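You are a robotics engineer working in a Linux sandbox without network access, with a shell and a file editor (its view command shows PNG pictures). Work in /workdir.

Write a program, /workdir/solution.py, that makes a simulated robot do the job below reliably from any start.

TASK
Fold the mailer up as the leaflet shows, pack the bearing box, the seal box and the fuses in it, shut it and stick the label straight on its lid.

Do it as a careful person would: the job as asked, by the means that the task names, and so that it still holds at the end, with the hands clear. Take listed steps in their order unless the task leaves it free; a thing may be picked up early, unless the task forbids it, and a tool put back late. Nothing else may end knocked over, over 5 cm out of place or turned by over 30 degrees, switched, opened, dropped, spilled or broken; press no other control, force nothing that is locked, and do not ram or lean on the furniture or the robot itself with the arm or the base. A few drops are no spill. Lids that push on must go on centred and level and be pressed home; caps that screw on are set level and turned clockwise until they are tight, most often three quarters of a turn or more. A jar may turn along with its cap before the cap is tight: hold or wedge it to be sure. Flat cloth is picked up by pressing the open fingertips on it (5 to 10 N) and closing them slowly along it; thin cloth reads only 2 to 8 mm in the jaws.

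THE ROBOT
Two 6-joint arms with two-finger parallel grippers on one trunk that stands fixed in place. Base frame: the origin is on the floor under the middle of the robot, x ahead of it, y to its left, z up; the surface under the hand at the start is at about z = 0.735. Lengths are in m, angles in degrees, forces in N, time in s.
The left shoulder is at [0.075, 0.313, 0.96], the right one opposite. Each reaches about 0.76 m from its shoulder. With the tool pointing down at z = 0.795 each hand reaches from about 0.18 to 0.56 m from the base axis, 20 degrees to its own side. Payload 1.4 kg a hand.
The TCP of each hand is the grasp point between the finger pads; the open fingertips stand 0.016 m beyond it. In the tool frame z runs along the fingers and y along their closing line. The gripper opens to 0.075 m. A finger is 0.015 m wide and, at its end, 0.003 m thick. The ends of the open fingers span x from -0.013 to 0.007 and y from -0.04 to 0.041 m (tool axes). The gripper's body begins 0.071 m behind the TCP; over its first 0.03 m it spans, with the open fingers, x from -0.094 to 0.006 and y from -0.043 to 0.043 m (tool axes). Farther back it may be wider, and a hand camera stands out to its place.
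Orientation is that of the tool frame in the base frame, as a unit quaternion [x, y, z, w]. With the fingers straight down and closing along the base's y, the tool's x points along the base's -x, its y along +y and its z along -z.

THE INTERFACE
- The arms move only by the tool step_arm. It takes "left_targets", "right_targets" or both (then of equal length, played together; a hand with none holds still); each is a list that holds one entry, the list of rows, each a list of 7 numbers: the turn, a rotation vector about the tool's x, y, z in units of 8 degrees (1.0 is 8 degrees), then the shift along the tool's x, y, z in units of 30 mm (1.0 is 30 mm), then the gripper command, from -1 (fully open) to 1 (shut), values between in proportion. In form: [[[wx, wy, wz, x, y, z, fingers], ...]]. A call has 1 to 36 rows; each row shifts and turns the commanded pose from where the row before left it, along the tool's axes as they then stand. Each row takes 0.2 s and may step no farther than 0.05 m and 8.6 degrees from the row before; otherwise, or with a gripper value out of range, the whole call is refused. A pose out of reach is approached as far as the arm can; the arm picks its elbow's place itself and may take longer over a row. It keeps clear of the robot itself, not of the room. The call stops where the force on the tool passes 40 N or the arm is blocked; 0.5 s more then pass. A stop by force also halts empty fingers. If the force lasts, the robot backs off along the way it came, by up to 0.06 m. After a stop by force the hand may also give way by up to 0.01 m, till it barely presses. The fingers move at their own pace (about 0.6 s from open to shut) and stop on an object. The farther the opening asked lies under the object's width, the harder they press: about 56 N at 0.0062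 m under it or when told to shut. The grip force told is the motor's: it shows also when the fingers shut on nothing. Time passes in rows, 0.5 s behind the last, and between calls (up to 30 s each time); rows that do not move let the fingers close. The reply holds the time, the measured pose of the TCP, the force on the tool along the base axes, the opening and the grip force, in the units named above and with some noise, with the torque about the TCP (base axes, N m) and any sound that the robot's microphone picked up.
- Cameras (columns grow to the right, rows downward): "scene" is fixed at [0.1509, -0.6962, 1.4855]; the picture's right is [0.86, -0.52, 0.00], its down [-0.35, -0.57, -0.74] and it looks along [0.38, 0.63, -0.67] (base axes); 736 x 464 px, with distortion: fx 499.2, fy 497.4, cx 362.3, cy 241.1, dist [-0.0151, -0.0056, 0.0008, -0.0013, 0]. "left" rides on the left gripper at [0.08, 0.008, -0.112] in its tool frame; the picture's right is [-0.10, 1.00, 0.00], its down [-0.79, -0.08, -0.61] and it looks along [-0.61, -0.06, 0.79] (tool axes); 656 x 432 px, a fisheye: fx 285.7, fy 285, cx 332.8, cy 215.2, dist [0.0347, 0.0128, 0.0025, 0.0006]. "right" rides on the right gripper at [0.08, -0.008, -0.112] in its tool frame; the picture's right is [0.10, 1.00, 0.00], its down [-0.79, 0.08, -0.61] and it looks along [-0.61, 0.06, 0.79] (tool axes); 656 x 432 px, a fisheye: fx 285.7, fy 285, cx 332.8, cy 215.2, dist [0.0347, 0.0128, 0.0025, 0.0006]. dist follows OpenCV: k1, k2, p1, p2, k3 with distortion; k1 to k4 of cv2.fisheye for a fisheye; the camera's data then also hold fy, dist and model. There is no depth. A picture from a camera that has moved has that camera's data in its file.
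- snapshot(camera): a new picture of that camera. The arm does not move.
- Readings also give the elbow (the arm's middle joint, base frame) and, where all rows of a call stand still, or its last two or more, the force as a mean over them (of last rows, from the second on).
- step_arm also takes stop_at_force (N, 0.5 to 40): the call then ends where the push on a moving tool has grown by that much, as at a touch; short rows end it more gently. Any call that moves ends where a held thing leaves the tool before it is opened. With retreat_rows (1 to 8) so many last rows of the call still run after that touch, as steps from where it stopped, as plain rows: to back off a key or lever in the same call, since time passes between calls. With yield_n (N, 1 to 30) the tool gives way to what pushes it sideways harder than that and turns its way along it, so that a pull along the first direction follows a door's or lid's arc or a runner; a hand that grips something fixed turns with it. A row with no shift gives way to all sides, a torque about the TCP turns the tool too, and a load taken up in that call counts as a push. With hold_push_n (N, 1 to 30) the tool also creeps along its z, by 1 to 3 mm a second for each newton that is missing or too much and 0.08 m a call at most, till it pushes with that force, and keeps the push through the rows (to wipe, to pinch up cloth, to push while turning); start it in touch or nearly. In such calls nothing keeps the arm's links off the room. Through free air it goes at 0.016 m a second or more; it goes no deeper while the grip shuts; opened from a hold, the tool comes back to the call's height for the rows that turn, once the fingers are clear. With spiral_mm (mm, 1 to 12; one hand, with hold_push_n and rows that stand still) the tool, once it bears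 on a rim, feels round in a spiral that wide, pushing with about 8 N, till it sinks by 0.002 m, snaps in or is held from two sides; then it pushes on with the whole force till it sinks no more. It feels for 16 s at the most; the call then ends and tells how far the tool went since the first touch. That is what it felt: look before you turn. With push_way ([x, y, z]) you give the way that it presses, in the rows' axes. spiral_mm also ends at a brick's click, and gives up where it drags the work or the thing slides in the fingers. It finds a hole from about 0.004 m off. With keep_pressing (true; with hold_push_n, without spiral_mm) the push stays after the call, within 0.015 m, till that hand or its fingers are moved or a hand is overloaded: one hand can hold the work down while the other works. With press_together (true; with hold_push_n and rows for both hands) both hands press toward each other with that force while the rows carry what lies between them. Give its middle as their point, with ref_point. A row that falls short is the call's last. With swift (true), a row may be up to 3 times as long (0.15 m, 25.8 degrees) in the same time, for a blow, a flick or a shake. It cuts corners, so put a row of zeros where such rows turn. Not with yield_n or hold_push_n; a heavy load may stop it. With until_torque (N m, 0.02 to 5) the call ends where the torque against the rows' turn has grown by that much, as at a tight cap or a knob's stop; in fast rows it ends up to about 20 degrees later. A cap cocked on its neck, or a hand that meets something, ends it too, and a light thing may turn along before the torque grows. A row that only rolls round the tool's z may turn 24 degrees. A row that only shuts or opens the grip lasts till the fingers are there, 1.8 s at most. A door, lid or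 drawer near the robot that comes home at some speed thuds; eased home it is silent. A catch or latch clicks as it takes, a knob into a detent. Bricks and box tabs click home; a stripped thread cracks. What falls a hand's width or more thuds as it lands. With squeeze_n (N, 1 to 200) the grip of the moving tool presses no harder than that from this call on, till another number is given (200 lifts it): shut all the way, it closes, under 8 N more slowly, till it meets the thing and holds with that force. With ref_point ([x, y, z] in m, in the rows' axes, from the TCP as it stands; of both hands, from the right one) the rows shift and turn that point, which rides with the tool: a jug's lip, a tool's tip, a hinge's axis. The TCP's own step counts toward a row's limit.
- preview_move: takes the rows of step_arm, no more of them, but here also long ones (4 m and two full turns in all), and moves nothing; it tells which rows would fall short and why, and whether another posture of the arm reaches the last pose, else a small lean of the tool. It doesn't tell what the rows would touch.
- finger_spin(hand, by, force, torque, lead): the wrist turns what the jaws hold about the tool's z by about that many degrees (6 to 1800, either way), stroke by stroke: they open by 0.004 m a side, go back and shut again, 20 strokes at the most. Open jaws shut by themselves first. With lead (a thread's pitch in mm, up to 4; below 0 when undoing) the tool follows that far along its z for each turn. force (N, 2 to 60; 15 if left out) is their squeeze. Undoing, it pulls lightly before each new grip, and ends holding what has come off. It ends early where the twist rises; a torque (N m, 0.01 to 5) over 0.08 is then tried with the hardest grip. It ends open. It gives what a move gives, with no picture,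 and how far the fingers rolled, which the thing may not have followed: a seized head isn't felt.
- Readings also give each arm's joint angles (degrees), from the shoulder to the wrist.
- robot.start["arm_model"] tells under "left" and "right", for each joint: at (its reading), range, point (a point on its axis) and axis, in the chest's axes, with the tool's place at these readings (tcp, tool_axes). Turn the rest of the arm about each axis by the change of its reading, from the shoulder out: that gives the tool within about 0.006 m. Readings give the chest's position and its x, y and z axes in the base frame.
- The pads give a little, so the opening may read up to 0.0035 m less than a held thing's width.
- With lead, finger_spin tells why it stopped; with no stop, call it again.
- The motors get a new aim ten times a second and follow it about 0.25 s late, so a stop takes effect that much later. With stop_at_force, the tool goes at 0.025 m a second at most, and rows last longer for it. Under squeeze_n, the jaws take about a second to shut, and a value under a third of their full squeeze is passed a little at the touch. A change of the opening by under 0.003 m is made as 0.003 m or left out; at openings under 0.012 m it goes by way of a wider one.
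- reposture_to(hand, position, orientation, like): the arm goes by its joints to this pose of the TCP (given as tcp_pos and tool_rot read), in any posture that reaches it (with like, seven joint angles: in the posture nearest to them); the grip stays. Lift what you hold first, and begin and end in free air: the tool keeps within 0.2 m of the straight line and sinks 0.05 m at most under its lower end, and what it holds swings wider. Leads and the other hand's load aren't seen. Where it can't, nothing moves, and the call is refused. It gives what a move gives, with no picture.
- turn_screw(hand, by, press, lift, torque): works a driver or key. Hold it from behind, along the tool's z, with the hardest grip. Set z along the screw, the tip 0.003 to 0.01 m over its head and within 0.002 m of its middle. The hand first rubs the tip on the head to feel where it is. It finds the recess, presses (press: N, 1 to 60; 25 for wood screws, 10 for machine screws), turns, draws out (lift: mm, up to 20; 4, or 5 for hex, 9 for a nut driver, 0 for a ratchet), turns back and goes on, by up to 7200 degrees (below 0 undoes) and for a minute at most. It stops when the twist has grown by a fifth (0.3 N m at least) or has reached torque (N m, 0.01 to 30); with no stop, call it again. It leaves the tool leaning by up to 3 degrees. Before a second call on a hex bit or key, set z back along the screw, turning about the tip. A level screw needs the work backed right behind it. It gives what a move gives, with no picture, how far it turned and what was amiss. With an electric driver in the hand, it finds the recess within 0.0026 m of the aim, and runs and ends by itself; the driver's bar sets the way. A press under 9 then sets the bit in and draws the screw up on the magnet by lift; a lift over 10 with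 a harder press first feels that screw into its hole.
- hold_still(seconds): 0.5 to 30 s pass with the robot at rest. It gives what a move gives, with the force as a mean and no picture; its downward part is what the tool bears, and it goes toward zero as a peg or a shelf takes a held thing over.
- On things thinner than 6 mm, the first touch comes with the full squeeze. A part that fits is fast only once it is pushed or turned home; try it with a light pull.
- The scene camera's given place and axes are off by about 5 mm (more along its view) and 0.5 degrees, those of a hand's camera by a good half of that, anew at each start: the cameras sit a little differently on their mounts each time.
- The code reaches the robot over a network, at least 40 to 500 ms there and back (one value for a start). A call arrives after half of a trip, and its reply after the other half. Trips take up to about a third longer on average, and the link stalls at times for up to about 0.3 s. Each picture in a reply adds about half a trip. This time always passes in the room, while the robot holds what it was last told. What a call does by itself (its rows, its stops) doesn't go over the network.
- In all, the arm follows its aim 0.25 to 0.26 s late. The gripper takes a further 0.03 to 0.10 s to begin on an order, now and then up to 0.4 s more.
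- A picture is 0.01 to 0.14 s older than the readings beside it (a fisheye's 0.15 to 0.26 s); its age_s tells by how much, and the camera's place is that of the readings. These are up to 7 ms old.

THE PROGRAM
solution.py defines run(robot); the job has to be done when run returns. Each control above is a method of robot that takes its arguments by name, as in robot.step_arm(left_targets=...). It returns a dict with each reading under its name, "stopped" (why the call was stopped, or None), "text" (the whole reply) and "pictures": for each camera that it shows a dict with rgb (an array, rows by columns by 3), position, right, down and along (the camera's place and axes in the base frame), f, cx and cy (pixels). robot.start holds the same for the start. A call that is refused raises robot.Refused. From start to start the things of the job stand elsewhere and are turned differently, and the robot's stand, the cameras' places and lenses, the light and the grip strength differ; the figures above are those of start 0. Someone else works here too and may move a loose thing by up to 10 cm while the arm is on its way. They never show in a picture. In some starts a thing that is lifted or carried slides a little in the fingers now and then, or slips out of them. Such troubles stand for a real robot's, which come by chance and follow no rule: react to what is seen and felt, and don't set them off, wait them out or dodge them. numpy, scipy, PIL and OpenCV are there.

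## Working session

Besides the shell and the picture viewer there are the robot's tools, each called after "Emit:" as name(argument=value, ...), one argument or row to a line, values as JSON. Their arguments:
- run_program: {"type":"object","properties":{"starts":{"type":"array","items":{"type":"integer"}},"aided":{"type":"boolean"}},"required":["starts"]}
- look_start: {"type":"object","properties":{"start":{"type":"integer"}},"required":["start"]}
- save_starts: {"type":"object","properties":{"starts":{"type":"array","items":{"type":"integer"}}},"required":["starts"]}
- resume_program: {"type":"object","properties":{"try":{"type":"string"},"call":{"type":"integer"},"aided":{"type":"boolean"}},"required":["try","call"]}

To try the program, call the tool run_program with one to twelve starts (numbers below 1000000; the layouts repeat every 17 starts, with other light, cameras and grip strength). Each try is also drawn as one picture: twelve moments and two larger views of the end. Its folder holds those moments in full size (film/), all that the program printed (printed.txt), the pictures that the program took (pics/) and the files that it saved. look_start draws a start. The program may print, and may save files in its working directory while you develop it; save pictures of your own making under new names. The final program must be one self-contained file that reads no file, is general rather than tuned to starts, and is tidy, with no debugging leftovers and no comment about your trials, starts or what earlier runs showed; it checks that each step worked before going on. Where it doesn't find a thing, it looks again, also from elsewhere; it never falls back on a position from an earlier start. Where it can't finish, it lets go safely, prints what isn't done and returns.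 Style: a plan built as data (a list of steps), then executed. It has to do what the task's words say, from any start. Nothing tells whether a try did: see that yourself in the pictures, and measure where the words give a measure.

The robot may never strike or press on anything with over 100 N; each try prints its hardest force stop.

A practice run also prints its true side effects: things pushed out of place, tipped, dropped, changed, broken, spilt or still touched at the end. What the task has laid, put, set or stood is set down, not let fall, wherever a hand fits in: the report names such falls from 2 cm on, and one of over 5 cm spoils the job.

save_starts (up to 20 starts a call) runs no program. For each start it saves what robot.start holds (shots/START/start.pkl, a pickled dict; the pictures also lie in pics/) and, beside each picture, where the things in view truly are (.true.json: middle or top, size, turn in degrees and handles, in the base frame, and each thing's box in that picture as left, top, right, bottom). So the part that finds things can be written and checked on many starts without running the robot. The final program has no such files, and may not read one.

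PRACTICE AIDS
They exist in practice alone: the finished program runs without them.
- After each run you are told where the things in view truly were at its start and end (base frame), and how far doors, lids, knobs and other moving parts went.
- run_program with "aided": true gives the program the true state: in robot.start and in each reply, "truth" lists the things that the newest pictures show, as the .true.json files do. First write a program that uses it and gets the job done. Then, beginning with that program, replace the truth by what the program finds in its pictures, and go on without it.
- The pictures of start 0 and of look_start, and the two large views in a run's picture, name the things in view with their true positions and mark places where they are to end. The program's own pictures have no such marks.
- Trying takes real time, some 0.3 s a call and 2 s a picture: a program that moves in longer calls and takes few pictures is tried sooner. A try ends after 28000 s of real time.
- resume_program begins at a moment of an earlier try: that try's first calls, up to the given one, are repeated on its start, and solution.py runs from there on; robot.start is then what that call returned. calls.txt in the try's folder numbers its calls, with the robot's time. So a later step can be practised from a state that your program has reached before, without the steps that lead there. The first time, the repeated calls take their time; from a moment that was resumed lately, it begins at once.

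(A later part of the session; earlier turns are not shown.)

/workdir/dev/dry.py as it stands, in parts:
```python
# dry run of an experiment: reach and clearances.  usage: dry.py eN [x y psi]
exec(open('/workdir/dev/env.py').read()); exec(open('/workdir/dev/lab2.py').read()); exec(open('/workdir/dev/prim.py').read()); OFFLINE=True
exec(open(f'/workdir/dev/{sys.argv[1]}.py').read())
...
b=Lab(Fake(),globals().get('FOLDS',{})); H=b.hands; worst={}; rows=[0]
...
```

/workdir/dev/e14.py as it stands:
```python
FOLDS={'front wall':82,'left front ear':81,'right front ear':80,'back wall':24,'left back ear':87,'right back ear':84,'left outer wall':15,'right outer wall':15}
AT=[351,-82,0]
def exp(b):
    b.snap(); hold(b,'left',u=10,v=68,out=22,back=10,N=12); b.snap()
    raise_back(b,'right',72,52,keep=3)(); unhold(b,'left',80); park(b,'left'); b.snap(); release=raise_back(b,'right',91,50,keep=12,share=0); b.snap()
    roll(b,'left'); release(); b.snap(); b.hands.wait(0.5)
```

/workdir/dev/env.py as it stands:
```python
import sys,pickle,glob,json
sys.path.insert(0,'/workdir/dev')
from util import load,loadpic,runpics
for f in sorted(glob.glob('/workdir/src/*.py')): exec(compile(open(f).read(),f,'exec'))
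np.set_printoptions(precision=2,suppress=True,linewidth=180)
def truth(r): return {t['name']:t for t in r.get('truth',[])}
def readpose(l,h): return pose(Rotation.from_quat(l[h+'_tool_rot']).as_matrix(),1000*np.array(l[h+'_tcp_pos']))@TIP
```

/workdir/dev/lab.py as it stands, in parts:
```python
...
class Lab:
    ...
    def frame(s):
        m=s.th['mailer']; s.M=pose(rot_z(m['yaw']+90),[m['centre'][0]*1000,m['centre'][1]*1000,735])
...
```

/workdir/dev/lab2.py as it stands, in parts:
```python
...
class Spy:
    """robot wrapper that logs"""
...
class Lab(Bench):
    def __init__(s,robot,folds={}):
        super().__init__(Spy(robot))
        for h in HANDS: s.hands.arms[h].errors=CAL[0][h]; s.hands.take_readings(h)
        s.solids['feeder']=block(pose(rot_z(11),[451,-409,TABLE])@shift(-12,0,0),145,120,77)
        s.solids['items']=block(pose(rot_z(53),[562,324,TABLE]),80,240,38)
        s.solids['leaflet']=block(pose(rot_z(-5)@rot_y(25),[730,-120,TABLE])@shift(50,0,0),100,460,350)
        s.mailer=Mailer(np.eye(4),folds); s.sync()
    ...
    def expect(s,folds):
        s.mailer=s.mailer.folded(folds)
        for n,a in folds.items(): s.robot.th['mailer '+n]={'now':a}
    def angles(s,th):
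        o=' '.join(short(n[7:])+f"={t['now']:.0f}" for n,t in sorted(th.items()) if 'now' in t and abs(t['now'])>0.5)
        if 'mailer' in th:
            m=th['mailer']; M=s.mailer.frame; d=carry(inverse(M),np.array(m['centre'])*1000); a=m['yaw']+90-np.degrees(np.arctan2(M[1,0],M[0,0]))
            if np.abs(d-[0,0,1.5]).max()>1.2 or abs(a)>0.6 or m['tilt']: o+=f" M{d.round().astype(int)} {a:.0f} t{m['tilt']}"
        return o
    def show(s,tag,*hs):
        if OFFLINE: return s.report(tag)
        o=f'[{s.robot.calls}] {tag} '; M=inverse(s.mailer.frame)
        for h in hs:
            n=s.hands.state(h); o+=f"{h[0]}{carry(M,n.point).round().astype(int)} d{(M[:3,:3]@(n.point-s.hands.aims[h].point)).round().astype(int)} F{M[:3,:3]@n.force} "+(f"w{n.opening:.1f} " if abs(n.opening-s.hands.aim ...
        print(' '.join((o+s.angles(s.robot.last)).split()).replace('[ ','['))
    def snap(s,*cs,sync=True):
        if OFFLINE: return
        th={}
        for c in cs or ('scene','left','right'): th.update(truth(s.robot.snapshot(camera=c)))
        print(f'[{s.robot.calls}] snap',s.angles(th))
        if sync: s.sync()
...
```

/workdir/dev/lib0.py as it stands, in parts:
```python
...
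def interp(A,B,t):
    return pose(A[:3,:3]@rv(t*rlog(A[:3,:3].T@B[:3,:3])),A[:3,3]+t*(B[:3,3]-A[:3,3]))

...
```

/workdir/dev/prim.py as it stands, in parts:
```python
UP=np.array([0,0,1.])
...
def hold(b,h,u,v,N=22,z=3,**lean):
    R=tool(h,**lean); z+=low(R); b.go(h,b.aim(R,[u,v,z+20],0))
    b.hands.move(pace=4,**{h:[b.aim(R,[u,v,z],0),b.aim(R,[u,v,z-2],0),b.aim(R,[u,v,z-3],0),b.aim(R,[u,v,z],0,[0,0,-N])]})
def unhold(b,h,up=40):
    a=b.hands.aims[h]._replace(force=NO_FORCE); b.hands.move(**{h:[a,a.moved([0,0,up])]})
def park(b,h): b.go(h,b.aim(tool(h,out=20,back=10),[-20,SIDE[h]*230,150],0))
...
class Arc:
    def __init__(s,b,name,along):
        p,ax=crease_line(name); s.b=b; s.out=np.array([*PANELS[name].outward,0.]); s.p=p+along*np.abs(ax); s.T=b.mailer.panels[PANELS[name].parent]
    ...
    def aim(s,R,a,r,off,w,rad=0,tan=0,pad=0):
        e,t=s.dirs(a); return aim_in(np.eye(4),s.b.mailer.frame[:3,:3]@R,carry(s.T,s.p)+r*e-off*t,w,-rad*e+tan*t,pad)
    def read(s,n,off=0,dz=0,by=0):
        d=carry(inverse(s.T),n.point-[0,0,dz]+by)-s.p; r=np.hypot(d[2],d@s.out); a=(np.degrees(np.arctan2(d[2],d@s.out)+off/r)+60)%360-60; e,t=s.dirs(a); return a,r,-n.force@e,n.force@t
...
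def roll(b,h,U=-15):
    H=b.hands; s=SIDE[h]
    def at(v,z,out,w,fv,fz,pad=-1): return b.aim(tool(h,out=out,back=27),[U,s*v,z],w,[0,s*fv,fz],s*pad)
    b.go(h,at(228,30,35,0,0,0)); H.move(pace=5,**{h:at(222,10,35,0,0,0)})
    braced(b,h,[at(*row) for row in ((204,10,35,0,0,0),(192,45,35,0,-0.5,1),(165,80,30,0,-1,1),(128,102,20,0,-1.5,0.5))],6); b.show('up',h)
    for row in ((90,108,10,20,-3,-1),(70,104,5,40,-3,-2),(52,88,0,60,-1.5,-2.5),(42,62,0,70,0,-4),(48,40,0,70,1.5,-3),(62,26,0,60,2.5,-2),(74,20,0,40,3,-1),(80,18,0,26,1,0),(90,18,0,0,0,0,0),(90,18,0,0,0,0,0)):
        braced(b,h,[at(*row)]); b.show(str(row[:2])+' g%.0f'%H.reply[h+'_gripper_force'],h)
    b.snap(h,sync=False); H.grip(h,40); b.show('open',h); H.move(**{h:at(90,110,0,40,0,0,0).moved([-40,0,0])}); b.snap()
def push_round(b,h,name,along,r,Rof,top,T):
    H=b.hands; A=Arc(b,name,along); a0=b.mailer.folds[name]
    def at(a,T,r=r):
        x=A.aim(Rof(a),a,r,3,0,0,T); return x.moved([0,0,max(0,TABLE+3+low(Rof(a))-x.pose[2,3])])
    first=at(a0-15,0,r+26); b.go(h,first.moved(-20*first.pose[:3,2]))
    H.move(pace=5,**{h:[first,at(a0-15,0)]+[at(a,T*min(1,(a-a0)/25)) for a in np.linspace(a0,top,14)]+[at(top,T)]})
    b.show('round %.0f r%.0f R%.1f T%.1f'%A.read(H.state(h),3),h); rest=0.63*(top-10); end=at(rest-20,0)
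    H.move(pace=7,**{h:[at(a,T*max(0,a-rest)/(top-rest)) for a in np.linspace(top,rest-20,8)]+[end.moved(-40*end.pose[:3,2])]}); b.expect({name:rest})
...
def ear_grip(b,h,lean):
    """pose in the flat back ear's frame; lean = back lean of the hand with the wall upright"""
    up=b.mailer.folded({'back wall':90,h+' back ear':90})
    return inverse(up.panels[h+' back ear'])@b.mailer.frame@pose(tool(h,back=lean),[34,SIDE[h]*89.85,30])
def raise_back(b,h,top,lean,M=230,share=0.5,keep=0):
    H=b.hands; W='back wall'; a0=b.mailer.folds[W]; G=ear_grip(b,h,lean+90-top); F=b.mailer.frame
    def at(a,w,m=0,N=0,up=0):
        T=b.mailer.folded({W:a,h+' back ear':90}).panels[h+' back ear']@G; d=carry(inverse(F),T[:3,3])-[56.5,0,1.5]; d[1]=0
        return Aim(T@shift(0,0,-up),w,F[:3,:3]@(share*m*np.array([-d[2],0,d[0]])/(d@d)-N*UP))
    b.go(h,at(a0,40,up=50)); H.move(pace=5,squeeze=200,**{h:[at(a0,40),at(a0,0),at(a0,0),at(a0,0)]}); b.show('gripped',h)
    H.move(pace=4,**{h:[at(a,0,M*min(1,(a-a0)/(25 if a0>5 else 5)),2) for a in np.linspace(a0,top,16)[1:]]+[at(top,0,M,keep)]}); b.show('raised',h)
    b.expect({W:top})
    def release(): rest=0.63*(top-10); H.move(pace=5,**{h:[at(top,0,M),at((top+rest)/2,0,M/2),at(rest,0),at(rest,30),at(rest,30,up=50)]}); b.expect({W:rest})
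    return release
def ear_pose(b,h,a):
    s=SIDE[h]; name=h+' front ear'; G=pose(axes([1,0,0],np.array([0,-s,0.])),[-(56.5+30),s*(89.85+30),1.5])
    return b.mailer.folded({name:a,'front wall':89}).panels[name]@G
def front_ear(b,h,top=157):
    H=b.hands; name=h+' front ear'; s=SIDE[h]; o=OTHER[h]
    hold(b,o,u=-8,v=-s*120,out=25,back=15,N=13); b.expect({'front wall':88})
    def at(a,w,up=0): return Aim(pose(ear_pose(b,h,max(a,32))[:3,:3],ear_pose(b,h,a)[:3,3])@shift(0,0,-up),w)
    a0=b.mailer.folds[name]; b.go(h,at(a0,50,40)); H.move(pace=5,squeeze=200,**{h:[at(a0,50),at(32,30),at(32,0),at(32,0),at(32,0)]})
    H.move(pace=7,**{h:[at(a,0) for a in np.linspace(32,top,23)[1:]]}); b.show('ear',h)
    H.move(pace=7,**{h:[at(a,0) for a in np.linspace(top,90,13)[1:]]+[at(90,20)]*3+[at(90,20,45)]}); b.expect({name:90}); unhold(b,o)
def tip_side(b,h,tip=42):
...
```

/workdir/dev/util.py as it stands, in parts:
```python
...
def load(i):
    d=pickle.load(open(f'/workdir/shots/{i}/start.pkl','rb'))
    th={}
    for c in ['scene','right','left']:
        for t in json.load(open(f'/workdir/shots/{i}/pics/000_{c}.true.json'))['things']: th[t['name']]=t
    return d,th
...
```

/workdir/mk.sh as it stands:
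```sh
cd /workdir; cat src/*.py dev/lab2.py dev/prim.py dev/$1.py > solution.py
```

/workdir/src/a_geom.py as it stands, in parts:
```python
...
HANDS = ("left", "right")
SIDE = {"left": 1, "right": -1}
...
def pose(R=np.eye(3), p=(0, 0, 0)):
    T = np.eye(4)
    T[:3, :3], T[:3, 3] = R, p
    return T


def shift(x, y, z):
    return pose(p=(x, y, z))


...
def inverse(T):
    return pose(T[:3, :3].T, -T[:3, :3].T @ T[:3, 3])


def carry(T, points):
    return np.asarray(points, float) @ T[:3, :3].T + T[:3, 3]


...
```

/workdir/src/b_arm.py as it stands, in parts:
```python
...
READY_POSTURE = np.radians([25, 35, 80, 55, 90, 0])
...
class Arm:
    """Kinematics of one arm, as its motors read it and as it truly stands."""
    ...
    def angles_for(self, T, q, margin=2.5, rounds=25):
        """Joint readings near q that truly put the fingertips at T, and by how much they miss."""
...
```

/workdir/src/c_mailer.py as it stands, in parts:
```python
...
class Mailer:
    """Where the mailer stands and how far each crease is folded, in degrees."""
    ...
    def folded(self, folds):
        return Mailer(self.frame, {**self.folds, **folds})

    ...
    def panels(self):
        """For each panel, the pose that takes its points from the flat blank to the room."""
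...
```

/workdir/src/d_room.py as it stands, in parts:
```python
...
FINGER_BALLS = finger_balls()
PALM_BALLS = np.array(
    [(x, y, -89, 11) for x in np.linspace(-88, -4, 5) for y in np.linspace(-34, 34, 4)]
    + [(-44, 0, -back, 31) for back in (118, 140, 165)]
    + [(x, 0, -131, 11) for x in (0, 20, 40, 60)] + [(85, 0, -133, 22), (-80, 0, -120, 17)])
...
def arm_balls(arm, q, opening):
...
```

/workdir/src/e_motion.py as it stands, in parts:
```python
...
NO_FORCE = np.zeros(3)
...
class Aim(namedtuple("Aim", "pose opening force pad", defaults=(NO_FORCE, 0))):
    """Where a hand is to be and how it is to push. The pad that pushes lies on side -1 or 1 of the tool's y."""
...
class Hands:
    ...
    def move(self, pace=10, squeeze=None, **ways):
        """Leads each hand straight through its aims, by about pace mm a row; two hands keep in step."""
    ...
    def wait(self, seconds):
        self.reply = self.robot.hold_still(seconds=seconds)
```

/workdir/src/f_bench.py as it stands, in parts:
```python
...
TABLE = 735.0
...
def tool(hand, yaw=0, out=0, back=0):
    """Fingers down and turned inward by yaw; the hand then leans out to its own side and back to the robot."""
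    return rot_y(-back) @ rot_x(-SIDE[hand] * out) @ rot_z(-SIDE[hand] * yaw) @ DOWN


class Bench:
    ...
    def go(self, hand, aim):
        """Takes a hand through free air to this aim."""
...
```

```bash
cd /workdir && sed -i "s/def raise_back(b,h,top,lean,M=230,share=0.5,keep=0)/def raise_back(b,h,top,lean,M=230,share=0.5,keep=0,ear=90)/; s/h+' back ear':90}).panels\[h+' back ear'\]@G; d=/h+' back ear':np.interp(a,[max(a0,0.63*top-6),top],[90,ear])}).panels[h+' back ear']@G; d=/" dev/prim.py; sed -i "s/91,50,keep=12,share=0/91,56,keep=12,share=0,ear=76/; s/u=10,v=68/u=0,v=68/" dev/e14.py; sh mk.sh e14; python3 dev/dry.py e14
```

```text
gripped l:lfe=-2 l:lbe=-8 r:rbe=-3
raised l:lfe=-1 l:lbe=-6 r:rbe=-4
gripped l:bw=3 l:l=-9 l:lfe=-1 l:lbe=-8 l:llw=-12 r:bw=5 r:l=-12 r:tf=-12 r:rfe=10 r:rbe=-6 r:rlw=-12
raised r:rfe=6 r:rbe=-5
up l:liw=-1 r:rfe=6 r:rbe=-3 r:rlw=6
(90, 108) g0 l:tf=9 r:rfe=6 r:rbe=-3 r:rlw=6
(70, 104) g0 l:tf=2 r:rfe=6 r:rbe=-3 r:rlw=6
(52, 88) g0 l:tf=2 r:rfe=6 r:rbe=-3 r:rlw=6
(42, 62) g0 l:l=2 l:tf=2 l:llw=9 r:rfe=6 r:rbe=-3 r:rlw=6
(48, 40) g0 l:l=2 l:tf=4 l:llw=3 r:rfe=6 r:rbe=-3 r:rlw=6
(62, 26) g0 l:l=3 l:llw=3 r:rfe=6 r:rbe=-3 r:rlw=6
(74, 20) g0 l:l=3 l:llw=3 r:rfe=6 r:rbe=-3 r:rlw=6
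(80, 18) g0 l:l=3 l:lfe=5 l:llw=3 r:rfe=6 r:rbe=-3 r:rlw=6
(90, 18) g0 l:l=3 l:lfe=-6 l:lbe=7 l:llw=3 r:rfe=6 r:rbe=-3 r:rlw=6
(90, 18) g0 l:l=3 l:lfe=-6 l:lbe=7 l:llw=3 r:rfe=6 r:rbe=-3 r:rlw=6
open l:l=3 l:lfe=-4 l:lbe=8 l:llw=3 r:rfe=6 r:rbe=-3 r:rlw=6
time 80.8
```

Emit:
resume_program(
  try="035_start0",
  call=92,
  aided=true,
)

```text
start 0: the program ran to its end; ended at 283 s after 14 calls; force stops 1, the hardest at 50 N; side effects: pk mailer left front ear is still touched; pk mailer right side is still touched; pk mailer right roll is still touched; pk mailer right inner is still touched; pk mailer right back ear is still touched; picture: runs/036_start0/film.png
truly, at the start (base frame, m): mailer middle [0.364, -0.08, 0.736], turned -92.0 degrees; bearing box middle [0.63, 0.273, 0.753], turned 65.0 degrees; mailer inside top [0.368, -0.08, 0.738], turned -92.0 degrees; seal box middle [0.562, 0.324, 0.758], turned 54.0 degrees; fuses middle [0.493, 0.375, 0.755], turned 64.0 degrees; label middle [0.409, -0.417, 0.81], turned -79.0 degrees; mailer front wall middle [0.279, -0.077, 0.736], turned to 0.0 degrees (shut 90.0, open 0.0); mailer right front ear middle [0.276, -0.192, 0.736], turned to -0.0 degrees (shut 90.0, open 0.0); mailer right outer wall middle [0.36, -0.202, 0.736], turned to -0.0 degrees (shut 90.0, open 0.0); mailer right wall top middle [0.358, -0.235, 0.736], turned to 0.0 degrees (shut 90.0, open 0.0); mailer back wall middle [0.449, -0.083, 0.736], turned to -0.0 degrees (shut 90.0, open 0.0); mailer right inner wall middle [0.357, -0.267, 0.736], turned to 0.0 degrees (shut 90.0, open 0.0); mailer right back ear middle [0.444, -0.198, 0.736], turned to 0.0 degrees (shut 90.0, open 0.0); mailer left front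 ear middle [0.283, 0.038, 0.736], turned to -0.0 degrees (shut 90.0, open 0.0); mailer left outer wall middle [0.368, 0.042, 0.736], turned to -0.0 degrees (shut 90.0, open 0.0); mailer left wall top middle [0.369, 0.075, 0.736], turned to 0.0 degrees (shut 90.0, open 0.0)
truly, at the end (base frame, m): mailer middle [0.38, -0.121, 0.753], turned -104.0 degrees; bearing box middle [0.63, 0.273, 0.753], turned 65.0 degrees; mailer inside top [0.383, -0.122, 0.755], turned -104.0 degrees; seal box middle [0.562, 0.324, 0.758], turned 54.0 degrees; fuses middle [0.493, 0.375, 0.755], turned 64.0 degrees; label middle [0.409, -0.417, 0.81], turned -79.0 degrees; mailer left front ear middle [0.366, -0.021, 0.768], turned to 82.3 degrees (shut 90.0, open 0.0); mailer right back ear middle [0.42, -0.221, 0.805], turned to 87.1 degrees (shut 90.0, open 0.0); mailer right wall top middle [0.347, -0.212, 0.819], turned to -0.2 degrees (shut 90.0, open 0.0); mailer right inner wall middle [0.341, -0.211, 0.851], turned to 1.4 degrees (shut 90.0, open 0.0); mailer right outer wall middle [0.353, -0.212, 0.788], turned to 83.7 degrees (shut 90.0, open 0.0); mailer left outer wall middle [0.407, -0.002, 0.75], turned to 11.1 degrees (shut 90.0, open 0.0); mailer left wall top middle [0.414, 0.029, 0.754], turned to 1.1 degrees (shut 90.0, open 0.0); mailer right front ear middle [0.323, -0.199, 0.781], turned to 88.9 degrees (shut 90.0, open 0.0); mailer front wall middle [0.32, -0.106, 0.771], turned to 88.5 degrees (shut 90.0, open 0.0); mailer left inner wall middle [0.42, 0.06, 0.758], turned to 0.5 degrees (shut 90.0, open 0.0)
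truly, parts that move: mailer front wall turns from 90 (shut) to 0 (open) degrees: 0 at the start, 0 to 92.4 on the way, 88.5 at the end; mailer right front ear turns from 90 (shut) to 0 (open) degrees: -0 at the start, -0 to 154.4 on the way, 88.9 at the end; mailer right outer wall turns from 90 (shut) to 0 (open) degrees: -0 at the start, -0 to 83.7 on the way, 83.7 at the end; mailer right wall top turns from 90 (shut) to 0 (open) degrees: 0 at the start, -0.4 to 42.7 on the way, -0.2 at the end; mailer back wall turns from 90 (shut) to 0 (open) degrees: -0 at the start, -0 to 27.5 on the way, 27.4 at the end; mailer right inner wall turns from 90 (shut) to 0 (open) degrees: 0 at the start, 0 to 23.4 on the way, 1.4 at the end; mailer right back ear turns from 90 (shut) to 0 (open) degrees: 0 at the start, 0 to 87.2 on the way, 87.1 at the end; mailer left front ear turns from 90 (shut) to 0 (open) degrees: -0 at the start, -0 to 90.3 on the way, 82.3 at the end
[3] snap bw=24 fw=82 lbe=86 lfe=81 low=15 lwt=1 rfe=80 riw=1 rwt=1 M[ 0  0 24] 0 t24
[8] snap bw=27 fw=91 lbe=86 lfe=86 low=26 lwt=1 riw=1 row=9 rwt=1 M[ 33 -40  40] -9 t25
[10] gripped r[69 -103 63] d[-3 -13 29] F[1.8 2.1 -12.2] w6.1 fw=89 lbe=86 lfe=90 low=16 lwt=1 rbe=83 rfe=87 row=65 rwt=28 M[9 5 10] 4 t5
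   >> stopped in row 10 (right hand): the force on the tool passed its limit at 50 N (the readings are from after the stop); the commanded pose is now the measured one
TROUBLE stopped in row 10 (right hand): the force on the tool passed its limit at 50 N (the readings are from after the stop); the commanded pose is now the measured one
[11] stop l[-44 93 31] d[0 0 0] F[0.5 -0.7 -1.3] w8.3 r[31 -97 80] d[0 0 0] F[-0.6 0.1 1.6] w2.5 fw=88 lbe=86 lfe=83 low=11 lwt=1 rbe=87 rfe=89 riw=1 row=84 M[-5 -1 18] -5 t11
[14] snap fw=88 lfe=82 low=11 lwt=1 rbe=87 rfe=89 riw=1 row=84 M[-4  0 18] -5 t11
```

```bash
cd /workdir && cat > dev/e14.py <<'E'
FOLDS={'front wall':75,'left front ear':-12,'right front ear':-12,'back wall':28,'left back ear':87,'right back ear':84}
def exp(b):
    park(b,'left'); b.snap(); raise_back(b,'right',88,54,share=0,keep=3)(); b.snap('right')
    front_ear(b,'left'); b.snap('left'); front_ear(b,'right'); b.snap('right'); tip_side(b,'right'); tip_side(b,'left'); park(b,'left'); b.snap()
    release=raise_back(b,'right',91,56,keep=12,share=0,ear=76); b.snap()
    roll(b,'left'); release(); b.snap(); b.hands.wait(0.5)
E
sh mk.sh e14; python3 dev/dry.py e14 | head -7
```

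```text
gripped r:rbe=-1
raised r:rbe=-4
ear l:fw=5 l:lfe=6 r:bw=2 r:l=-23 r:tf=-19 r:rbe=-3 r:rlw=-25
ear l:fw=7 r:fw=4 r:rfe=5
tipped r:fw=6 r:rfe=2
tipped l:lfe=3 r:rfe=2
gripped l:lfe=3 r:rbe=-2
```

```bash
cd /workdir && sed -i "s/def release(): rest=0.63\*(top-10); /def release(): rest=0.63*(top-10); b.expect({W:rest}); /" dev/prim.py; sh mk.sh e14; python3 dev/dry.py e14 | head -4
```

```text
gripped r:rbe=-1
raised r:rbe=-4
ear l:fw=5 l:lfe=6 r:rbe=-4
ear l:fw=7 r:fw=4 r:rfe=5
```

Emit:
resume_program(
  try="034_start0",
  call=53,
  aided=true,
)

```text
start 0: the program ran to its end; ended at 309 s after 60 calls; force stops 0; side effects: pk mailer right back ear is still touched; pk mailer left inner is still touched; picture: runs/037_start0/film.png
truly, at the start (base frame, m): mailer middle [0.364, -0.08, 0.736], turned -92.0 degrees; bearing box middle [0.63, 0.273, 0.753], turned 65.0 degrees; mailer inside top [0.368, -0.08, 0.738], turned -92.0 degrees; seal box middle [0.562, 0.324, 0.758], turned 54.0 degrees; fuses middle [0.493, 0.375, 0.755], turned 64.0 degrees; label middle [0.409, -0.417, 0.81], turned -79.0 degrees; mailer front wall middle [0.279, -0.077, 0.736], turned to 0.0 degrees (shut 90.0, open 0.0); mailer right front ear middle [0.276, -0.192, 0.736], turned to -0.0 degrees (shut 90.0, open 0.0); mailer right outer wall middle [0.36, -0.202, 0.736], turned to -0.0 degrees (shut 90.0, open 0.0); mailer right wall top middle [0.358, -0.235, 0.736], turned to 0.0 degrees (shut 90.0, open 0.0); mailer back wall middle [0.449, -0.083, 0.736], turned to -0.0 degrees (shut 90.0, open 0.0); mailer right inner wall middle [0.357, -0.267, 0.736], turned to 0.0 degrees (shut 90.0, open 0.0); mailer right back ear middle [0.444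, -0.198, 0.736], turned to 0.0 degrees (shut 90.0, open 0.0); mailer left front ear middle [0.283, 0.038, 0.736], turned to -0.0 degrees (shut 90.0, open 0.0); mailer left outer wall middle [0.368, 0.042, 0.736], turned to -0.0 degrees (shut 90.0, open 0.0); mailer left wall top middle [0.369, 0.075, 0.736], turned to 0.0 degrees (shut 90.0, open 0.0)
truly, at the end (base frame, m): mailer middle [0.328, -0.084, 0.736], turned -91.0 degrees; bearing box middle [0.63, 0.273, 0.753], turned 65.0 degrees; seal box middle [0.562, 0.324, 0.758], turned 54.0 degrees; fuses middle [0.493, 0.375, 0.755], turned 64.0 degrees; label middle [0.409, -0.417, 0.81], turned -79.0 degrees; mailer right back ear middle [0.358, -0.178, 0.764], turned to 80.1 degrees (shut 90.0, open 0.0); mailer left wall top middle [0.33, 0.01, 0.795], turned to 86.8 degrees (shut 90.0, open 0.0); mailer left inner wall middle [0.329, -0.022, 0.789], turned to 18.9 degrees (shut 90.0, open 0.0); mailer left front ear middle [0.295, 0.006, 0.767], turned to 91.0 degrees (shut 90.0, open 0.0); mailer right outer wall middle [0.326, -0.206, 0.742], turned to 11.4 degrees (shut 90.0, open 0.0); mailer left outer wall middle [0.33, 0.011, 0.766], turned to 86.6 degrees (shut 90.0, open 0.0); mailer right front ear middle [0.291, -0.177, 0.767], turned to 79.9 degrees (shut 90.0, open 0.0); mailer right wall top middle [0.326, -0.237, 0.749], turned to 1.1 degrees (shut 90.0, open 0.0); mailer left lid wing middle [0.386, 0.019, 0.85], turned to 0.0 degrees (shut 90.0, open 0.0); mailer right lid wing middle [0.382, -0.188, 0.85], turned to 0.1 degrees (shut 90.0, open 0.0); mailer right inner wall middle [0.325, -0.268, 0.756], turned to 0.8 degrees (shut 90.0, open 0.0)
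truly, parts that move: mailer front wall turns from 90 (shut) to 0 (open) degrees: 0 at the start, 0 to 88.2 on the way, 85.2 at the end; mailer right front ear turns from 90 (shut) to 0 (open) degrees: -0 at the start, -12.5 to 154 on the way, 79.9 at the end; mailer right outer wall turns from 90 (shut) to 0 (open) degrees: -0 at the start, -0 to 39.6 on the way, 11.4 at the end; mailer right wall top turns from 90 (shut) to 0 (open) degrees: 0 at the start, 0 to 1.5 on the way, 1.1 at the end; mailer back wall turns from 90 (shut) to 0 (open) degrees: -0 at the start, -0 to 90.4 on the way, 90.4 at the end; mailer right inner wall turns from 90 (shut) to 0 (open) degrees: 0 at the start, 0 to 0.8 on the way, 0.8 at the end; mailer right back ear turns from 90 (shut) to 0 (open) degrees: 0 at the start, 0 to 157.1 on the way, 80.1 at the end; mailer left front ear turns from 90 (shut) to 0 (open) degrees: -0 at the start, -12.5 to 158.3 on the way, 91 at the end
 27] d[-6 0 -4] F[2.3 -0.1 -4.5] w2.2 bw=87 fw=75 rbe=89 rfe=-12 M[-2 1 1] -2 t0
[9] snap bw=38 fw=75 rbe=84 rfe=-12 M[1 2 1] -1 t0
[14] ear l[-48 55 32] d[-3 -7 0] F[0.1 0.7 0.5] w2.2 fw=87 lbe=87 lfe=158 rbe=84 rfe=-12 M[-3 1 2] 1 t0
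[17] snap fw=86 lbe=87 lfe=82 rbe=84 rfe=-12 M[-3  1  1] 1 t0
[22] ear r[-46 -64 33] d[-1 -2 1] F[0.2 0.2 -0.5] w2.2 fw=88 lbe=87 lfe=82 low=1 rbe=84 rfe=154 M[-2 -1 3] 0 t1
[25] snap fw=86 lbe=87 lfe=82 rbe=84 rfe=80 M[-2 -1  2] 0 t0
[29] tipped r[-29 -112 26] d[-2 1 -2] F[0.2 -2.2 2.2] w2.2 bw=36 fw=86 lfe=81 rbe=83 rfe=89 riw=1 row=40 rwt=2 M[-4 -23 64] 1 t41
[30] snap bw=36 fw=86 lfe=81 rbe=83 rfe=89 riw=1 row=40 rwt=2 M[ -4 -23  64] 1 t41
[32] snap bw=35 fw=85 lfe=81 rbe=83 rfe=80 riw=1 row=16 rwt=1 M[-5  1  1] 2 t0
[36] tipped l[-31 115 27] d[-4 3 -1] F[0.6 -0.7 -0.6] w2.2 bw=35 fw=84 lbe=86 lfe=86 low=40 lwt=1 rfe=80 riw=1 M[-7 23 63] -4 t41
[37] snap bw=35 fw=84 lbe=86 lfe=86 low=40 lwt=1 rfe=80 riw=1 M[-7 23 63] -4 t41
[39] snap bw=35 fw=85 lbe=86 lfe=82 low=16 lwt=1 rfe=80 riw=1 M[-10  -2   1] -4 t0
[43] snap lbe=86 lfe=82 low=16 lwt=1 riw=1 row=16 rwt=1
[45] gripped r[65 -90 34] d[-2 0 -2] F[0.1 0.1 1.9] w2.2 bw=35 fw=85 rbe=90 rfe=80 riw=1 row=16 rwt=1
[46] raised r[27 -95 25] d[-7 0 -5] F[4.8 0.8 -16.4] w2.2 bw=90 fw=85 rbe=76 rfe=80 riw=1 row=10 rwt=1 M[-6 0 1] -1 t0
[49] snap bw=90 fw=85 rbe=76 rfe=80 riw=1 row=10 rwt=1 M[-6  0  1] -1 t0
[52] up l[-17 126 105] d[-2 -2 3] F[1.5 -2.2 -2. ] lfe=85 liw=7 lwt=8 rbe=77 rfe=80 riw=1 row=11 rwt=1 M[0 0 2] 1 t0
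[53] (90, 108) g0 l[-20 82 109] d[-5 -8 1] F[0.1 -1. 0.5] lfe=90 liw=8 lwt=9 rbe=78 rfe=80 riw=1 row=11 rwt=1 M[-2 -1 2] 2 t0
[54] (70, 104) g0 l[-21 65 105] d[-6 -5 1] F[1. -2.2 -1.9] lfe=90 liw=14 low=90 lwt=22 rbe=80 rfe=80 row=11 rwt=1 M[-5 -2 1] 3 t0
[55] (52, 88) g0 l[-22 46 88] d[-7 -6 0] F[0.8 -0.5 -2. ] lbe=90 lfe=90 liw=14 low=90 lwt=50 rbe=80 rfe=80 row=11 rwt=1 M[-6 -4 1] 4 t0
[56] (42, 62) g0 l[-22 43 59] d[-7 1 -3] F[0.2 0.4 -2.7] lbe=89 lfe=91 liw=15 low=86 lwt=87 rbe=80 rfe=80 row=11 rwt=1 M[-6 -4 1] 4 t0
   >> left hand out of reach, approached as far as the arm can: row 2 (row 2: the arm would meet the robot's body; short by 0.005 m and 0.0 degrees)
TROUBLE a place was out of reach
[57] stop l[-22 80 56] d[0 0 0] F[-0.6 0.3 1.9] r[36 -93 25] d[-6 1 -4] F[4.1 0.1 -14.2] w2.2 lbe=89 lfe=91 liw=19 low=87 lwt=86 rbe=80 rfe=80 row=11 rwt=1 M[-6 -4 1] 4 t0
[60] snap lbe=89 lfe=91 liw=19 low=87 lwt=87 rbe=80 rfe=80 riw=1 row=11 rwt=1 M[-6 -4  1] 4 t0
```

```bash
cd /workdir && python3 - <<'E'
s=open('dev/prim.py').read()
a=s.index('def raise_back'); c=s.index('def ear_pose')
s=s[:a]+'''def raise_back(b,h,top,lean,M=230,share=0.5,keep=0,ear=90,home=None):
    H=b.hands; W='back wall'; a0=b.mailer.folds[W]; G=ear_grip(b,h,lean+90-top)
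    def at(a,w,m=0,N=0,up=0):
        F=b.mailer.frame; T=b.mailer.folded({W:a,h+' back ear':np.interp(a,[max(a0,0.63*top-6),top],[90,ear])}).panels[h+' back ear']@G; d=carry(inverse(F),T[:3,3])-[56.5,0,1.5]; d[1]=0
        return Aim(T@shift(0,0,-up),w,F[:3,:3]@(share*m*np.array([-d[2],0,d[0]])/(d@d)-N*UP))
    b.go(h,at(a0,40,up=50)); H.move(pace=5,squeeze=200,**{h:[at(a0,40),at(a0,0),at(a0,0),at(a0,0)]}); b.show('gripped',h)
    if home is not None: b.mailer=Mailer(home,b.mailer.folds); H.move(pace=5,**{h:at(a0,0)})
    H.move(pace=4,**{h:[at(a,0,M*min(1,(a-a0)/(25 if a0>5 else 5)),2) for a in np.linspace(a0,top,16)[1:]]+[at(top,0,M,keep)]}); b.show('raised',h)
    b.expect({W:top})
    def release(): rest=0.5*(top-10); b.expect({W:rest}); H.move(pace=5,**{h:[at(top,0,M),at((top+rest)/2,0,M/2),at(rest,0),at(rest,30),at(rest,30,up=50)]})
    return release
HOME=shift(378,-85,TABLE)
def let_go(b,h,w=30,up=50):
    a=b.hands.aims[h]._replace(force=NO_FORCE); c=a._replace(opening=w); b.hands.move(pace=5,**{h:[a,c,c,c._replace(pose=c.pose@shift(0,0,-up))]})
'''+s[c:]
open('dev/prim.py','w').write(s)
s=open('dev/lab2.py').read()
s=s.replace("if 'now' in t and abs(t['now'])>0.5)","if 'now' in t and abs(t['now']-s.said.get(n,0))>1.5); s.said.update({n:t['now'] for n,t in th.items() if 'now' in t and abs(t['now']-s.said.get(n,0))>1.5})").replace("super().__init__(Spy(robot))","super().__init__(Spy(robot)); s.said={}")
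open('dev/lab2.py','w').write(s)
E
cat > dev/e14.py <<'E'
FOLDS={'front wall':85,'left front ear':82,'right front ear':80,'back wall':35,'left back ear':87,'right back ear':84,'left outer wall':16,'right outer wall':16}
def exp(b):
    b.snap()
    release=raise_back(b,'right',91,56,keep=12,share=0,ear=78,home=HOME); b.snap()
    roll(b,'left'); let_go(b,'right'); b.snap(); b.hands.wait(0.5)
E
sh mk.sh e14; python3 dev/dry.py e14 | cut -c1-100
```

```text
gripped r:rbe=-1
raised r:rfe=6 r:rbe=-4
up l:liw=-1 r:rfe=6 r:rbe=-3 r:rlw=7
(90, 108) g0 l:tf=9 r:rfe=6 r:rbe=-3 r:rlw=7
(70, 104) g0 l:tf=2 r:rfe=6 r:rbe=-3 r:rlw=7
(52, 88) g0 l:tf=2 r:rfe=6 r:rbe=-3 r:rlw=7
(42, 62) g0 l:l=2 l:tf=2 l:llw=9 r:rfe=6 r:rbe=-3 r:rlw=7
(48, 40) g0 l:l=2 l:tf=4 l:llw=3 r:rfe=6 r:rbe=-3 r:rlw=7
(62, 26) g0 l:l=3 l:llw=3 r:rfe=6 r:rbe=-3 r:rlw=7
(74, 20) g0 l:l=3 l:llw=3 r:rfe=6 r:rbe=-3 r:rlw=7
(80, 18) g0 l:l=3 l:lfe=7 l:llw=3 r:rfe=6 r:rbe=-3 r:rlw=7
(90, 18) g0 l:l=3 l:lfe=-6 l:lbe=8 l:llw=3 r:rfe=6 r:rbe=-3 r:rlw=7
(90, 18) g0 l:l=3 l:lfe=-6 l:lbe=8 l:llw=3 r:rfe=6 r:rbe=-3 r:rlw=7
open l:l=3 l:lfe=-3 l:lbe=9 l:llw=3 r:rfe=6 r:rbe=-3 r:rlw=7
time 52.2
```

Emit:
resume_program(
  try="037_start0",
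  call=93,
  aided=true,
)

```text
start 0: the program ran to its end; ended at 332 s after 34 calls; force stops 0; side effects: none; picture: runs/038_start0/film.png
truly, at the start (base frame, m): mailer middle [0.364, -0.08, 0.736], turned -92.0 degrees; bearing box middle [0.63, 0.273, 0.753], turned 65.0 degrees; mailer inside top [0.368, -0.08, 0.738], turned -92.0 degrees; seal box middle [0.562, 0.324, 0.758], turned 54.0 degrees; fuses middle [0.493, 0.375, 0.755], turned 64.0 degrees; label middle [0.409, -0.417, 0.81], turned -79.0 degrees; mailer front wall middle [0.279, -0.077, 0.736], turned to 0.0 degrees (shut 90.0, open 0.0); mailer right front ear middle [0.276, -0.192, 0.736], turned to -0.0 degrees (shut 90.0, open 0.0); mailer right outer wall middle [0.36, -0.202, 0.736], turned to -0.0 degrees (shut 90.0, open 0.0); mailer right wall top middle [0.358, -0.235, 0.736], turned to 0.0 degrees (shut 90.0, open 0.0); mailer back wall middle [0.449, -0.083, 0.736], turned to -0.0 degrees (shut 90.0, open 0.0); mailer right inner wall middle [0.357, -0.267, 0.736], turned to 0.0 degrees (shut 90.0, open 0.0); mailer right back ear middle [0.444, -0.198, 0.736], turned to 0.0 degrees (shut 90.0, open 0.0); mailer left front ear middle [0.283, 0.038, 0.736], turned to -0.0 degrees (shut 90.0, open 0.0); mailer left outer wall middle [0.368, 0.042, 0.736], turned to -0.0 degrees (shut 90.0, open 0.0); mailer left wall top middle [0.369, 0.075, 0.736], turned to 0.0 degrees (shut 90.0, open 0.0)
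truly, at the end (base frame, m): mailer middle [0.373, -0.08, 0.736], turned -93.0 degrees; bearing box middle [0.63, 0.273, 0.753], turned 65.0 degrees; mailer inside top [0.377, -0.081, 0.738], turned -93.0 degrees; seal box middle [0.562, 0.324, 0.758], turned 54.0 degrees; fuses middle [0.493, 0.375, 0.755], turned 64.0 degrees; label middle [0.409, -0.417, 0.81], turned -79.0 degrees; mailer right front ear middle [0.335, -0.174, 0.765], turned to 78.2 degrees (shut 90.0, open 0.0); mailer right back ear middle [0.401, -0.178, 0.765], turned to 74.7 degrees (shut 90.0, open 0.0); mailer right outer wall middle [0.367, -0.202, 0.742], turned to 11.5 degrees (shut 90.0, open 0.0); mailer right wall top middle [0.365, -0.234, 0.749], turned to 1.1 degrees (shut 90.0, open 0.0); mailer right lid wing middle [0.426, -0.186, 0.85], turned to 0.1 degrees (shut 90.0, open 0.0); mailer right inner wall middle [0.364, -0.265, 0.756], turned to 0.7 degrees (shut 90.0, open 0.0); mailer left wall top middle [0.377, 0.01, 0.795], turned to 80.4 degrees (shut 90.0, open 0.0); mailer left front ear middle [0.344, 0.011, 0.765], turned to 89.5 degrees (shut 90.0, open 0.0); mailer left inner wall middle [0.377, 0.006, 0.767], turned to 98.8 degrees (shut 90.0, open 0.0); mailer left outer wall middle [0.377, 0.013, 0.766], turned to 89.6 degrees (shut 90.0, open 0.0)
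truly, parts that move: mailer front wall turns from 90 (shut) to 0 (open) degrees: 0 at the start, 0 to 88.2 on the way, 85.2 at the end; mailer right front ear turns from 90 (shut) to 0 (open) degrees: -0 at the start, -12.4 to 154 on the way, 78.2 at the end; mailer right outer wall turns from 90 (shut) to 0 (open) degrees: -0 at the start, -0 to 39.6 on the way, 11.5 at the end; mailer right wall top turns from 90 (shut) to 0 (open) degrees: 0 at the start, 0 to 1.5 on the way, 1.1 at the end; mailer back wall turns from 90 (shut) to 0 (open) degrees: -0 at the start, -0 to 89.5 on the way, 89 at the end; mailer right inner wall turns from 90 (shut) to 0 (open) degrees: 0 at the start, 0 to 0.8 on the way, 0.7 at the end; mailer right back ear turns from 90 (shut) to 0 (open) degrees: 0 at the start, 0 to 89.9 on the way, 74.7 at the end; mailer left front ear turns from 90 (shut) to 0 (open) degrees: -0 at the start, -12.4 to 158.3 on the way, 89.5 at the end
[3] snap lbe=86 lfe=82 low=16 row=16
[5] gripped r[62 -88 33] d[-5 2 -3] F[0.6 -0.2 3.2] w2.2 bw=35 fw=85 rbe=90 rfe=80
[7] raised r[23 -92 24] d[-11 2 -6] F[6.5 0.8 -14. ] w2.2 bw=90 rbe=77 M[-9 1 2] -1 t0
[10] snap  M[-9  1  2] -1 t0
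[13] up l[-14 123 106] d[1 -5 4] F[-0.4 -0.3 1.1] liw=7 low=69 lwt=8
[14] (90, 108) g0 l[-16 82 111] d[-1 -8 3] F[-0.5 -1.1 0.6] lfe=90 lwt=9 row=14
[15] (70, 104) g0 l[-17 64 106] d[-2 -6 2] F[0.3 -2.2 -1.9] liw=14 lwt=24
[16] (52, 88) g0 l[-18 44 90] d[-3 -8 2] F[0.3 -0.2 -1.8] low=90 lwt=51
[17] (42, 62) g0 l[-19 43 56] d[-4 1 -6] F[-0.8 1.1 -0.9] lbe=89 liw=11 low=85 lwt=93
[18] (48, 40) g1 l[-19 50 37] d[-4 2 -3] F[0. 1.8 -1.9] liw=42 lwt=86
[19] (62, 26) g0 l[-19 71 21] d[-4 9 -5] F[-0.2 2.1 -0.4] liw=62 low=89 lwt=98 M[0 0 1] -1 t0
[20] (74, 20) g1 l[-15 77 21] d[0 3 1] F[0.2 2.4 -1.7] rbe=74 rfe=78 row=12 M[2 5 1] -2 t0
[21] (80, 18) g0 l[-12 78 23] d[3 -2 5] F[0.3 0.9 -1.2] liw=61 M[4 7 1] -3 t0
[22] (90, 18) g56 l[-16 95 22] d[-1 5 4] F[1.4 -1.5 -3.7] w8.6 liw=102 lwt=79 M[3 4 2] -2 t0
[23] (90, 18) g56 l[-16 95 22] d[-1 5 4] F[1.4 -1.5 -3.7] w8.6 M[3 4 2] -2 t0
[24] snap  M[3 4 2] -2 t0
[25] open l[-16 91 20] d[-1 1 2] F[0.8 -0.6 -1.8] liw=100 M[3 4 1] -2 t0
[29] snap  M[3 4 1] -2 t0
   >> heard: click, click
[33] snap lwt=80
```

```bash
cd /workdir
cat >> dev/prim.py <<'E'
def hold_wall(b,h,N=10,u=-15,back=28):
    H=b.hands; R=tool(h,back=back); p=[u,SIDE[h]*90,34]; a=b.aim(R,p,40); b.go(h,a._replace(pose=a.pose@shift(0,0,-50)))
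    H.move(pace=5,squeeze=200,**{h:[a,b.aim(R,p,0),b.aim(R,p,0),b.aim(R,p,0),b.aim(R,p,0,[0,0,-N])]})
def wing(b,h,top=158):
    push_round(b,h,h+' lid wing',186,36,lambda a:tool(h,yaw=np.interp(a,[40,120],[0,-55]),out=np.interp(a,[30,130],[35,10]),back=np.interp(a,[30,130],[5,30])),top,3.3)
def tuck(b,h='right',top=70,lid=22):
    H=b.hands; b.expect({'back wall':89}); G=inverse(b.mailer.folded({'back wall':90,'lid':0,'tuck flap':0}).panels['tuck flap'])@b.mailer.frame@pose(tool(h,yaw=90,out=0),[56.5,-20,169.2+24])
    def at(t,l,w,up=0,F=NO_FORCE): return Aim(b.mailer.folded({'lid':l,'tuck flap':t}).panels['tuck flap']@G@shift(0,0,-up),w,b.mailer.frame[:3,:3]@F)
    l0=b.mailer.folds['lid']; b.go(h,at(0,l0,50,45)); H.move(pace=5,squeeze=200,**{h:[at(0,l0,50)]+[at(0,l0,0)]*3+[at(0,l0,0,F=[0,0,-5])]})
    H.move(pace=4,**{h:[at(t,l0,0,F=[1.5,0,-5]) for t in np.linspace(0,top,13)[1:]]}); b.show('tuck',h); b.snap('scene',sync=False)
    H.move(pace=4,**{h:[at(top-l,l,0,F=[-1,0,-5]) for l in np.linspace(l0,lid,6)[1:]]}); b.show('lid',h); b.snap('scene',sync=False)
    t,l=0.63*(top-10),0.63*(lid-10); H.move(pace=5,**{h:[at(t,l,0),at(t,l,30),at(t,l,30),at(t,l,30,50)]}); b.expect({'lid':l,'tuck flap':t})
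E
cat > dev/e15.py <<'E'
FOLDS={'front wall':85,'left front ear':90,'right front ear':80,'back wall':88,'left back ear':90,'right back ear':75,'left outer wall':90,'left wall top':85,'left inner wall':95,'right outer wall':12}
AT=[373,-80,-3]
def exp(b):
    b.snap(); park(b,'right'); hold_wall(b,'left'); roll(b,'right'); b.expect({'right outer wall':90,'right wall top':85,'right inner wall':95,'right front ear':90,'right back ear':90})
    wing(b,'right'); let_go(b,'left'); b.snap(); park(b,'left'); hold_wall(b,'right'); wing(b,'left'); let_go(b,'right'); b.snap(); park(b,'left'); tuck(b); b.snap(); b.hands.wait(.5)
E
sh mk.sh e15; python3 dev/dry.py e15 | cut -c1-150 | tail -12
```

```text
(48, 40) g0 arms=-10 cmd=-11 l:lfe=3 l:low=-2 l:lwt=-3 l:liw=-2 r:l=10
(62, 26) g0 arms=-7 cmd=-1 l:lfe=3 l:low=-2 l:lwt=-3 l:liw=-2 r:l=9 r:rlw=9
(74, 20) g0 arms=2 l:lfe=3 l:low=-2 l:lwt=-3 l:liw=-2 r:l=9 r:rlw=9
(80, 18) g0 arms=3 cmd=5 l:lfe=3 l:low=-2 l:lwt=-3 l:liw=-2 r:l=9 r:rfe=6 r:rbe=8 r:rlw=9
(90, 18) g0 arms=-0 cmd=-2 l:lfe=3 l:low=-2 l:lwt=-3 l:liw=-2 r:l=9 r:rfe=-6 r:rbe=7 r:rlw=9
(90, 18) g0 arms=-0 cmd=-2 l:lfe=3 l:low=-2 l:lwt=-3 l:liw=-2 r:l=9 r:rfe=-6 r:rlw=9
open arms=-0 cmd=-2 l:lfe=3 l:low=-2 l:lwt=-3 l:liw=-2 r:l=9 r:rfe=-4 r:rbe=7 r:rlw=9
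round 158 r36 R0.0 T3.3 arms=-5 cmd=-21 l:lfe=3 l:low=-2 l:lwt=-3 l:liw=-2 r:l=4 r:tf=4 r:rlw=-1
round 158 r36 R0.0 T3.3 arms=-5 cmd=-21 l:l=4 l:tf=4 l:lfe=3 l:llw=0 l:low=-2 l:lwt=-3 l:liw=-2 r:l=4 r:tf=4 r:rfe=2 r:rlw=-11 r:row=-3 r:rwt=-4 r:riw
TROUBLE the right hand finds no way to its aim [29, 5, 137, 41]
end arms=7 cmd=-4 l:l=4 l:tf=4 l:llw=6 r:rfe=2 r:rlw=-11 r:row=-3 r:rwt=-4 r:riw=-3
time 104.0
```

```bash
cd /workdir && cat > dev/t.py <<'E'
exec(open('/workdir/dev/env.py').read())
s,_=load(0); A={h:Arm(s,h) for h in HANDS}
def balls(h,T,w): 
    q,m=A[h].angles_for(T,READY_POSTURE*[-SIDE[h],1,1,1,1,1]); return arm_balls(A[h],q,w),m
n=len(FINGER_BALLS)*2+len(PALM_BALLS)
for y in (-85,-20):
 F=shift(378,y,735)
 for out in (0,8,15):
  R,_=balls('right',F@pose(tool('right',back=27,out=out),[-15,-77,50]),70); o=f'y{y} out{out}: '
  for back in (20,28,40,50,60):
    L,m=balls('left',F@pose(tool('left',back=back),[-15 if back<35 else 15,90,34]),8)
    D=cdist(L[:,:3],R[:,:3])-L[:,3:]-R[:,3]; i,j=np.unravel_index(D.argmin(),D.shape); o+=f' {back}:{D.min()-15:.0f}({i-n},{j-n})'+('!' if m>1 else '')
  print(o)
E
python3 dev/t.py
```

```text
y-85 out0:  20:-9(10,10) 28:-9(10,10) 40:-3(10,10) 50:12(10,9) 60:31(10,9)
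y-85 out8:  20:22(10,10) 28:22(10,10) 40:27(10,10) 50:40(10,9) 60:56(10,9)
y-85 out15:  20:48(10,10) 28:48(10,10) 40:53(10,10) 50:63(10,9) 60:67(-21,-65)
y-20 out0:  20:-11(10,10) 28:-16(10,10) 40:-10(10,10) 50:7(10,10) 60:29(10,9)
y-20 out8:  20:19(10,10) 28:15(10,10) 40:20(10,10) 50:34(10,10) 60:54(10,9)
y-20 out15:  20:44(10,10) 28:42(10,10) 40:46(10,10) 50:59(10,10) 60:67(-21,-65)
```

```bash
cd /workdir && python3 - <<'E'
s=open('dev/prim.py').read()
s=s.replace("((90,108,10,20,-3,-1),(70,104,5,40,-3,-2),(52,88,0,60,-1.5,-2.5),(42,62,0,70,0,-4),(48,40,0,70,1.5,-3),(62,26,0,60,2.5,-2),(74,20,0,40,3,-1),(80,18,0,26,1,0),(90,18,0,0,0,0,0),(90,18,0,0,0,0,0))","((90,108,12,20,-2,0),(70,104,10,40,-2.5,-2),(52,88,10,60,-1,-2),(42,62,10,70,0,-3),(48,40,10,70,1.5,-2.5),(62,26,8,60,2,-1.5),(74,20,5,40,2.5,-1),(90,20,2,0,0,-3,0),(90,20,2,0,0,-3,0))")
s=s.replace("def hold_wall(b,h,N=10,u=-15,back=28)","def hold_wall(b,h,N=10,u=5,back=42)")
s=s.replace("out=np.interp(a,[30,130],[35,10]),back=np.interp(a,[30,130],[5,30])),top,3.3)","out=np.interp(a,[30,130],[35,18]),back=np.interp(a,[30,130],[5,33])),top,3.3)")
open('dev/prim.py','w').write(s)
E
cat > dev/e15.py <<'E'
FOLDS={'front wall':85,'left front ear':90,'right front ear':80,'back wall':88,'left back ear':90,'right back ear':75,'left outer wall':90,'left wall top':85,'left inner wall':95,'right outer wall':12}
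AT=[373,-80,-3]
def top(b,h,N=18): hold(b,h,u=-25,v=SIDE[h]*90,z=61,yaw=90,out=35,N=N)
def exp(b):
    b.snap(); park(b,'right'); hold_wall(b,'left'); roll(b,'right'); b.expect({'right outer wall':90,'right wall top':85,'right inner wall':95,'right front ear':90,'right back ear':90})
    let_go(b,'left'); b.snap(); top(b,'left'); wing(b,'right'); unhold(b,'left');  b.snap(); park(b,'left'); top(b,'right'); wing(b,'left'); unhold(b,'right'); b.snap(); b.go('left',b.aim(tool('left',out=20,back=10),[-20,300,170],0)); tuck(b); b.snap(); b.hands.wait(.5)
E
sh mk.sh e15; python3 dev/dry.py e15 | sed 's/ l:lfe=[-0-9]*\| l:low=[-0-9]*\| l:lwt=[-0-9]*\| l:liw=[-0-9]*//g' | cut -c1-150 | tail -12
```

```text
(42, 62) g0 r:rlw=4
(48, 40) g0 r:rlw=3
(62, 26) g0 r:l=10 r:rlw=5
(74, 20) g0 r:l=9 r:rlw=6
(90, 20) g0 r:l=9 r:rfe=-7 r:rbe=7 r:rlw=7
(90, 20) g0 r:l=9 r:rfe=-7 r:rlw=9
open r:l=9 r:rfe=-3 r:rbe=7 r:rlw=9
round 158 r36 R0.0 T3.3 r:l=4 r:tf=4 r:rlw=-1
round 158 r36 R0.0 T3.3 l:l=4 l:tf=4 l:llw=0 r:l=4 r:tf=4 r:rlw=4 r:J4=6
TROUBLE the right hand finds no way to its aim [29, 6, 137, 41]
end l:l=4 l:tf=4 l:llw=4
time 113.0
```

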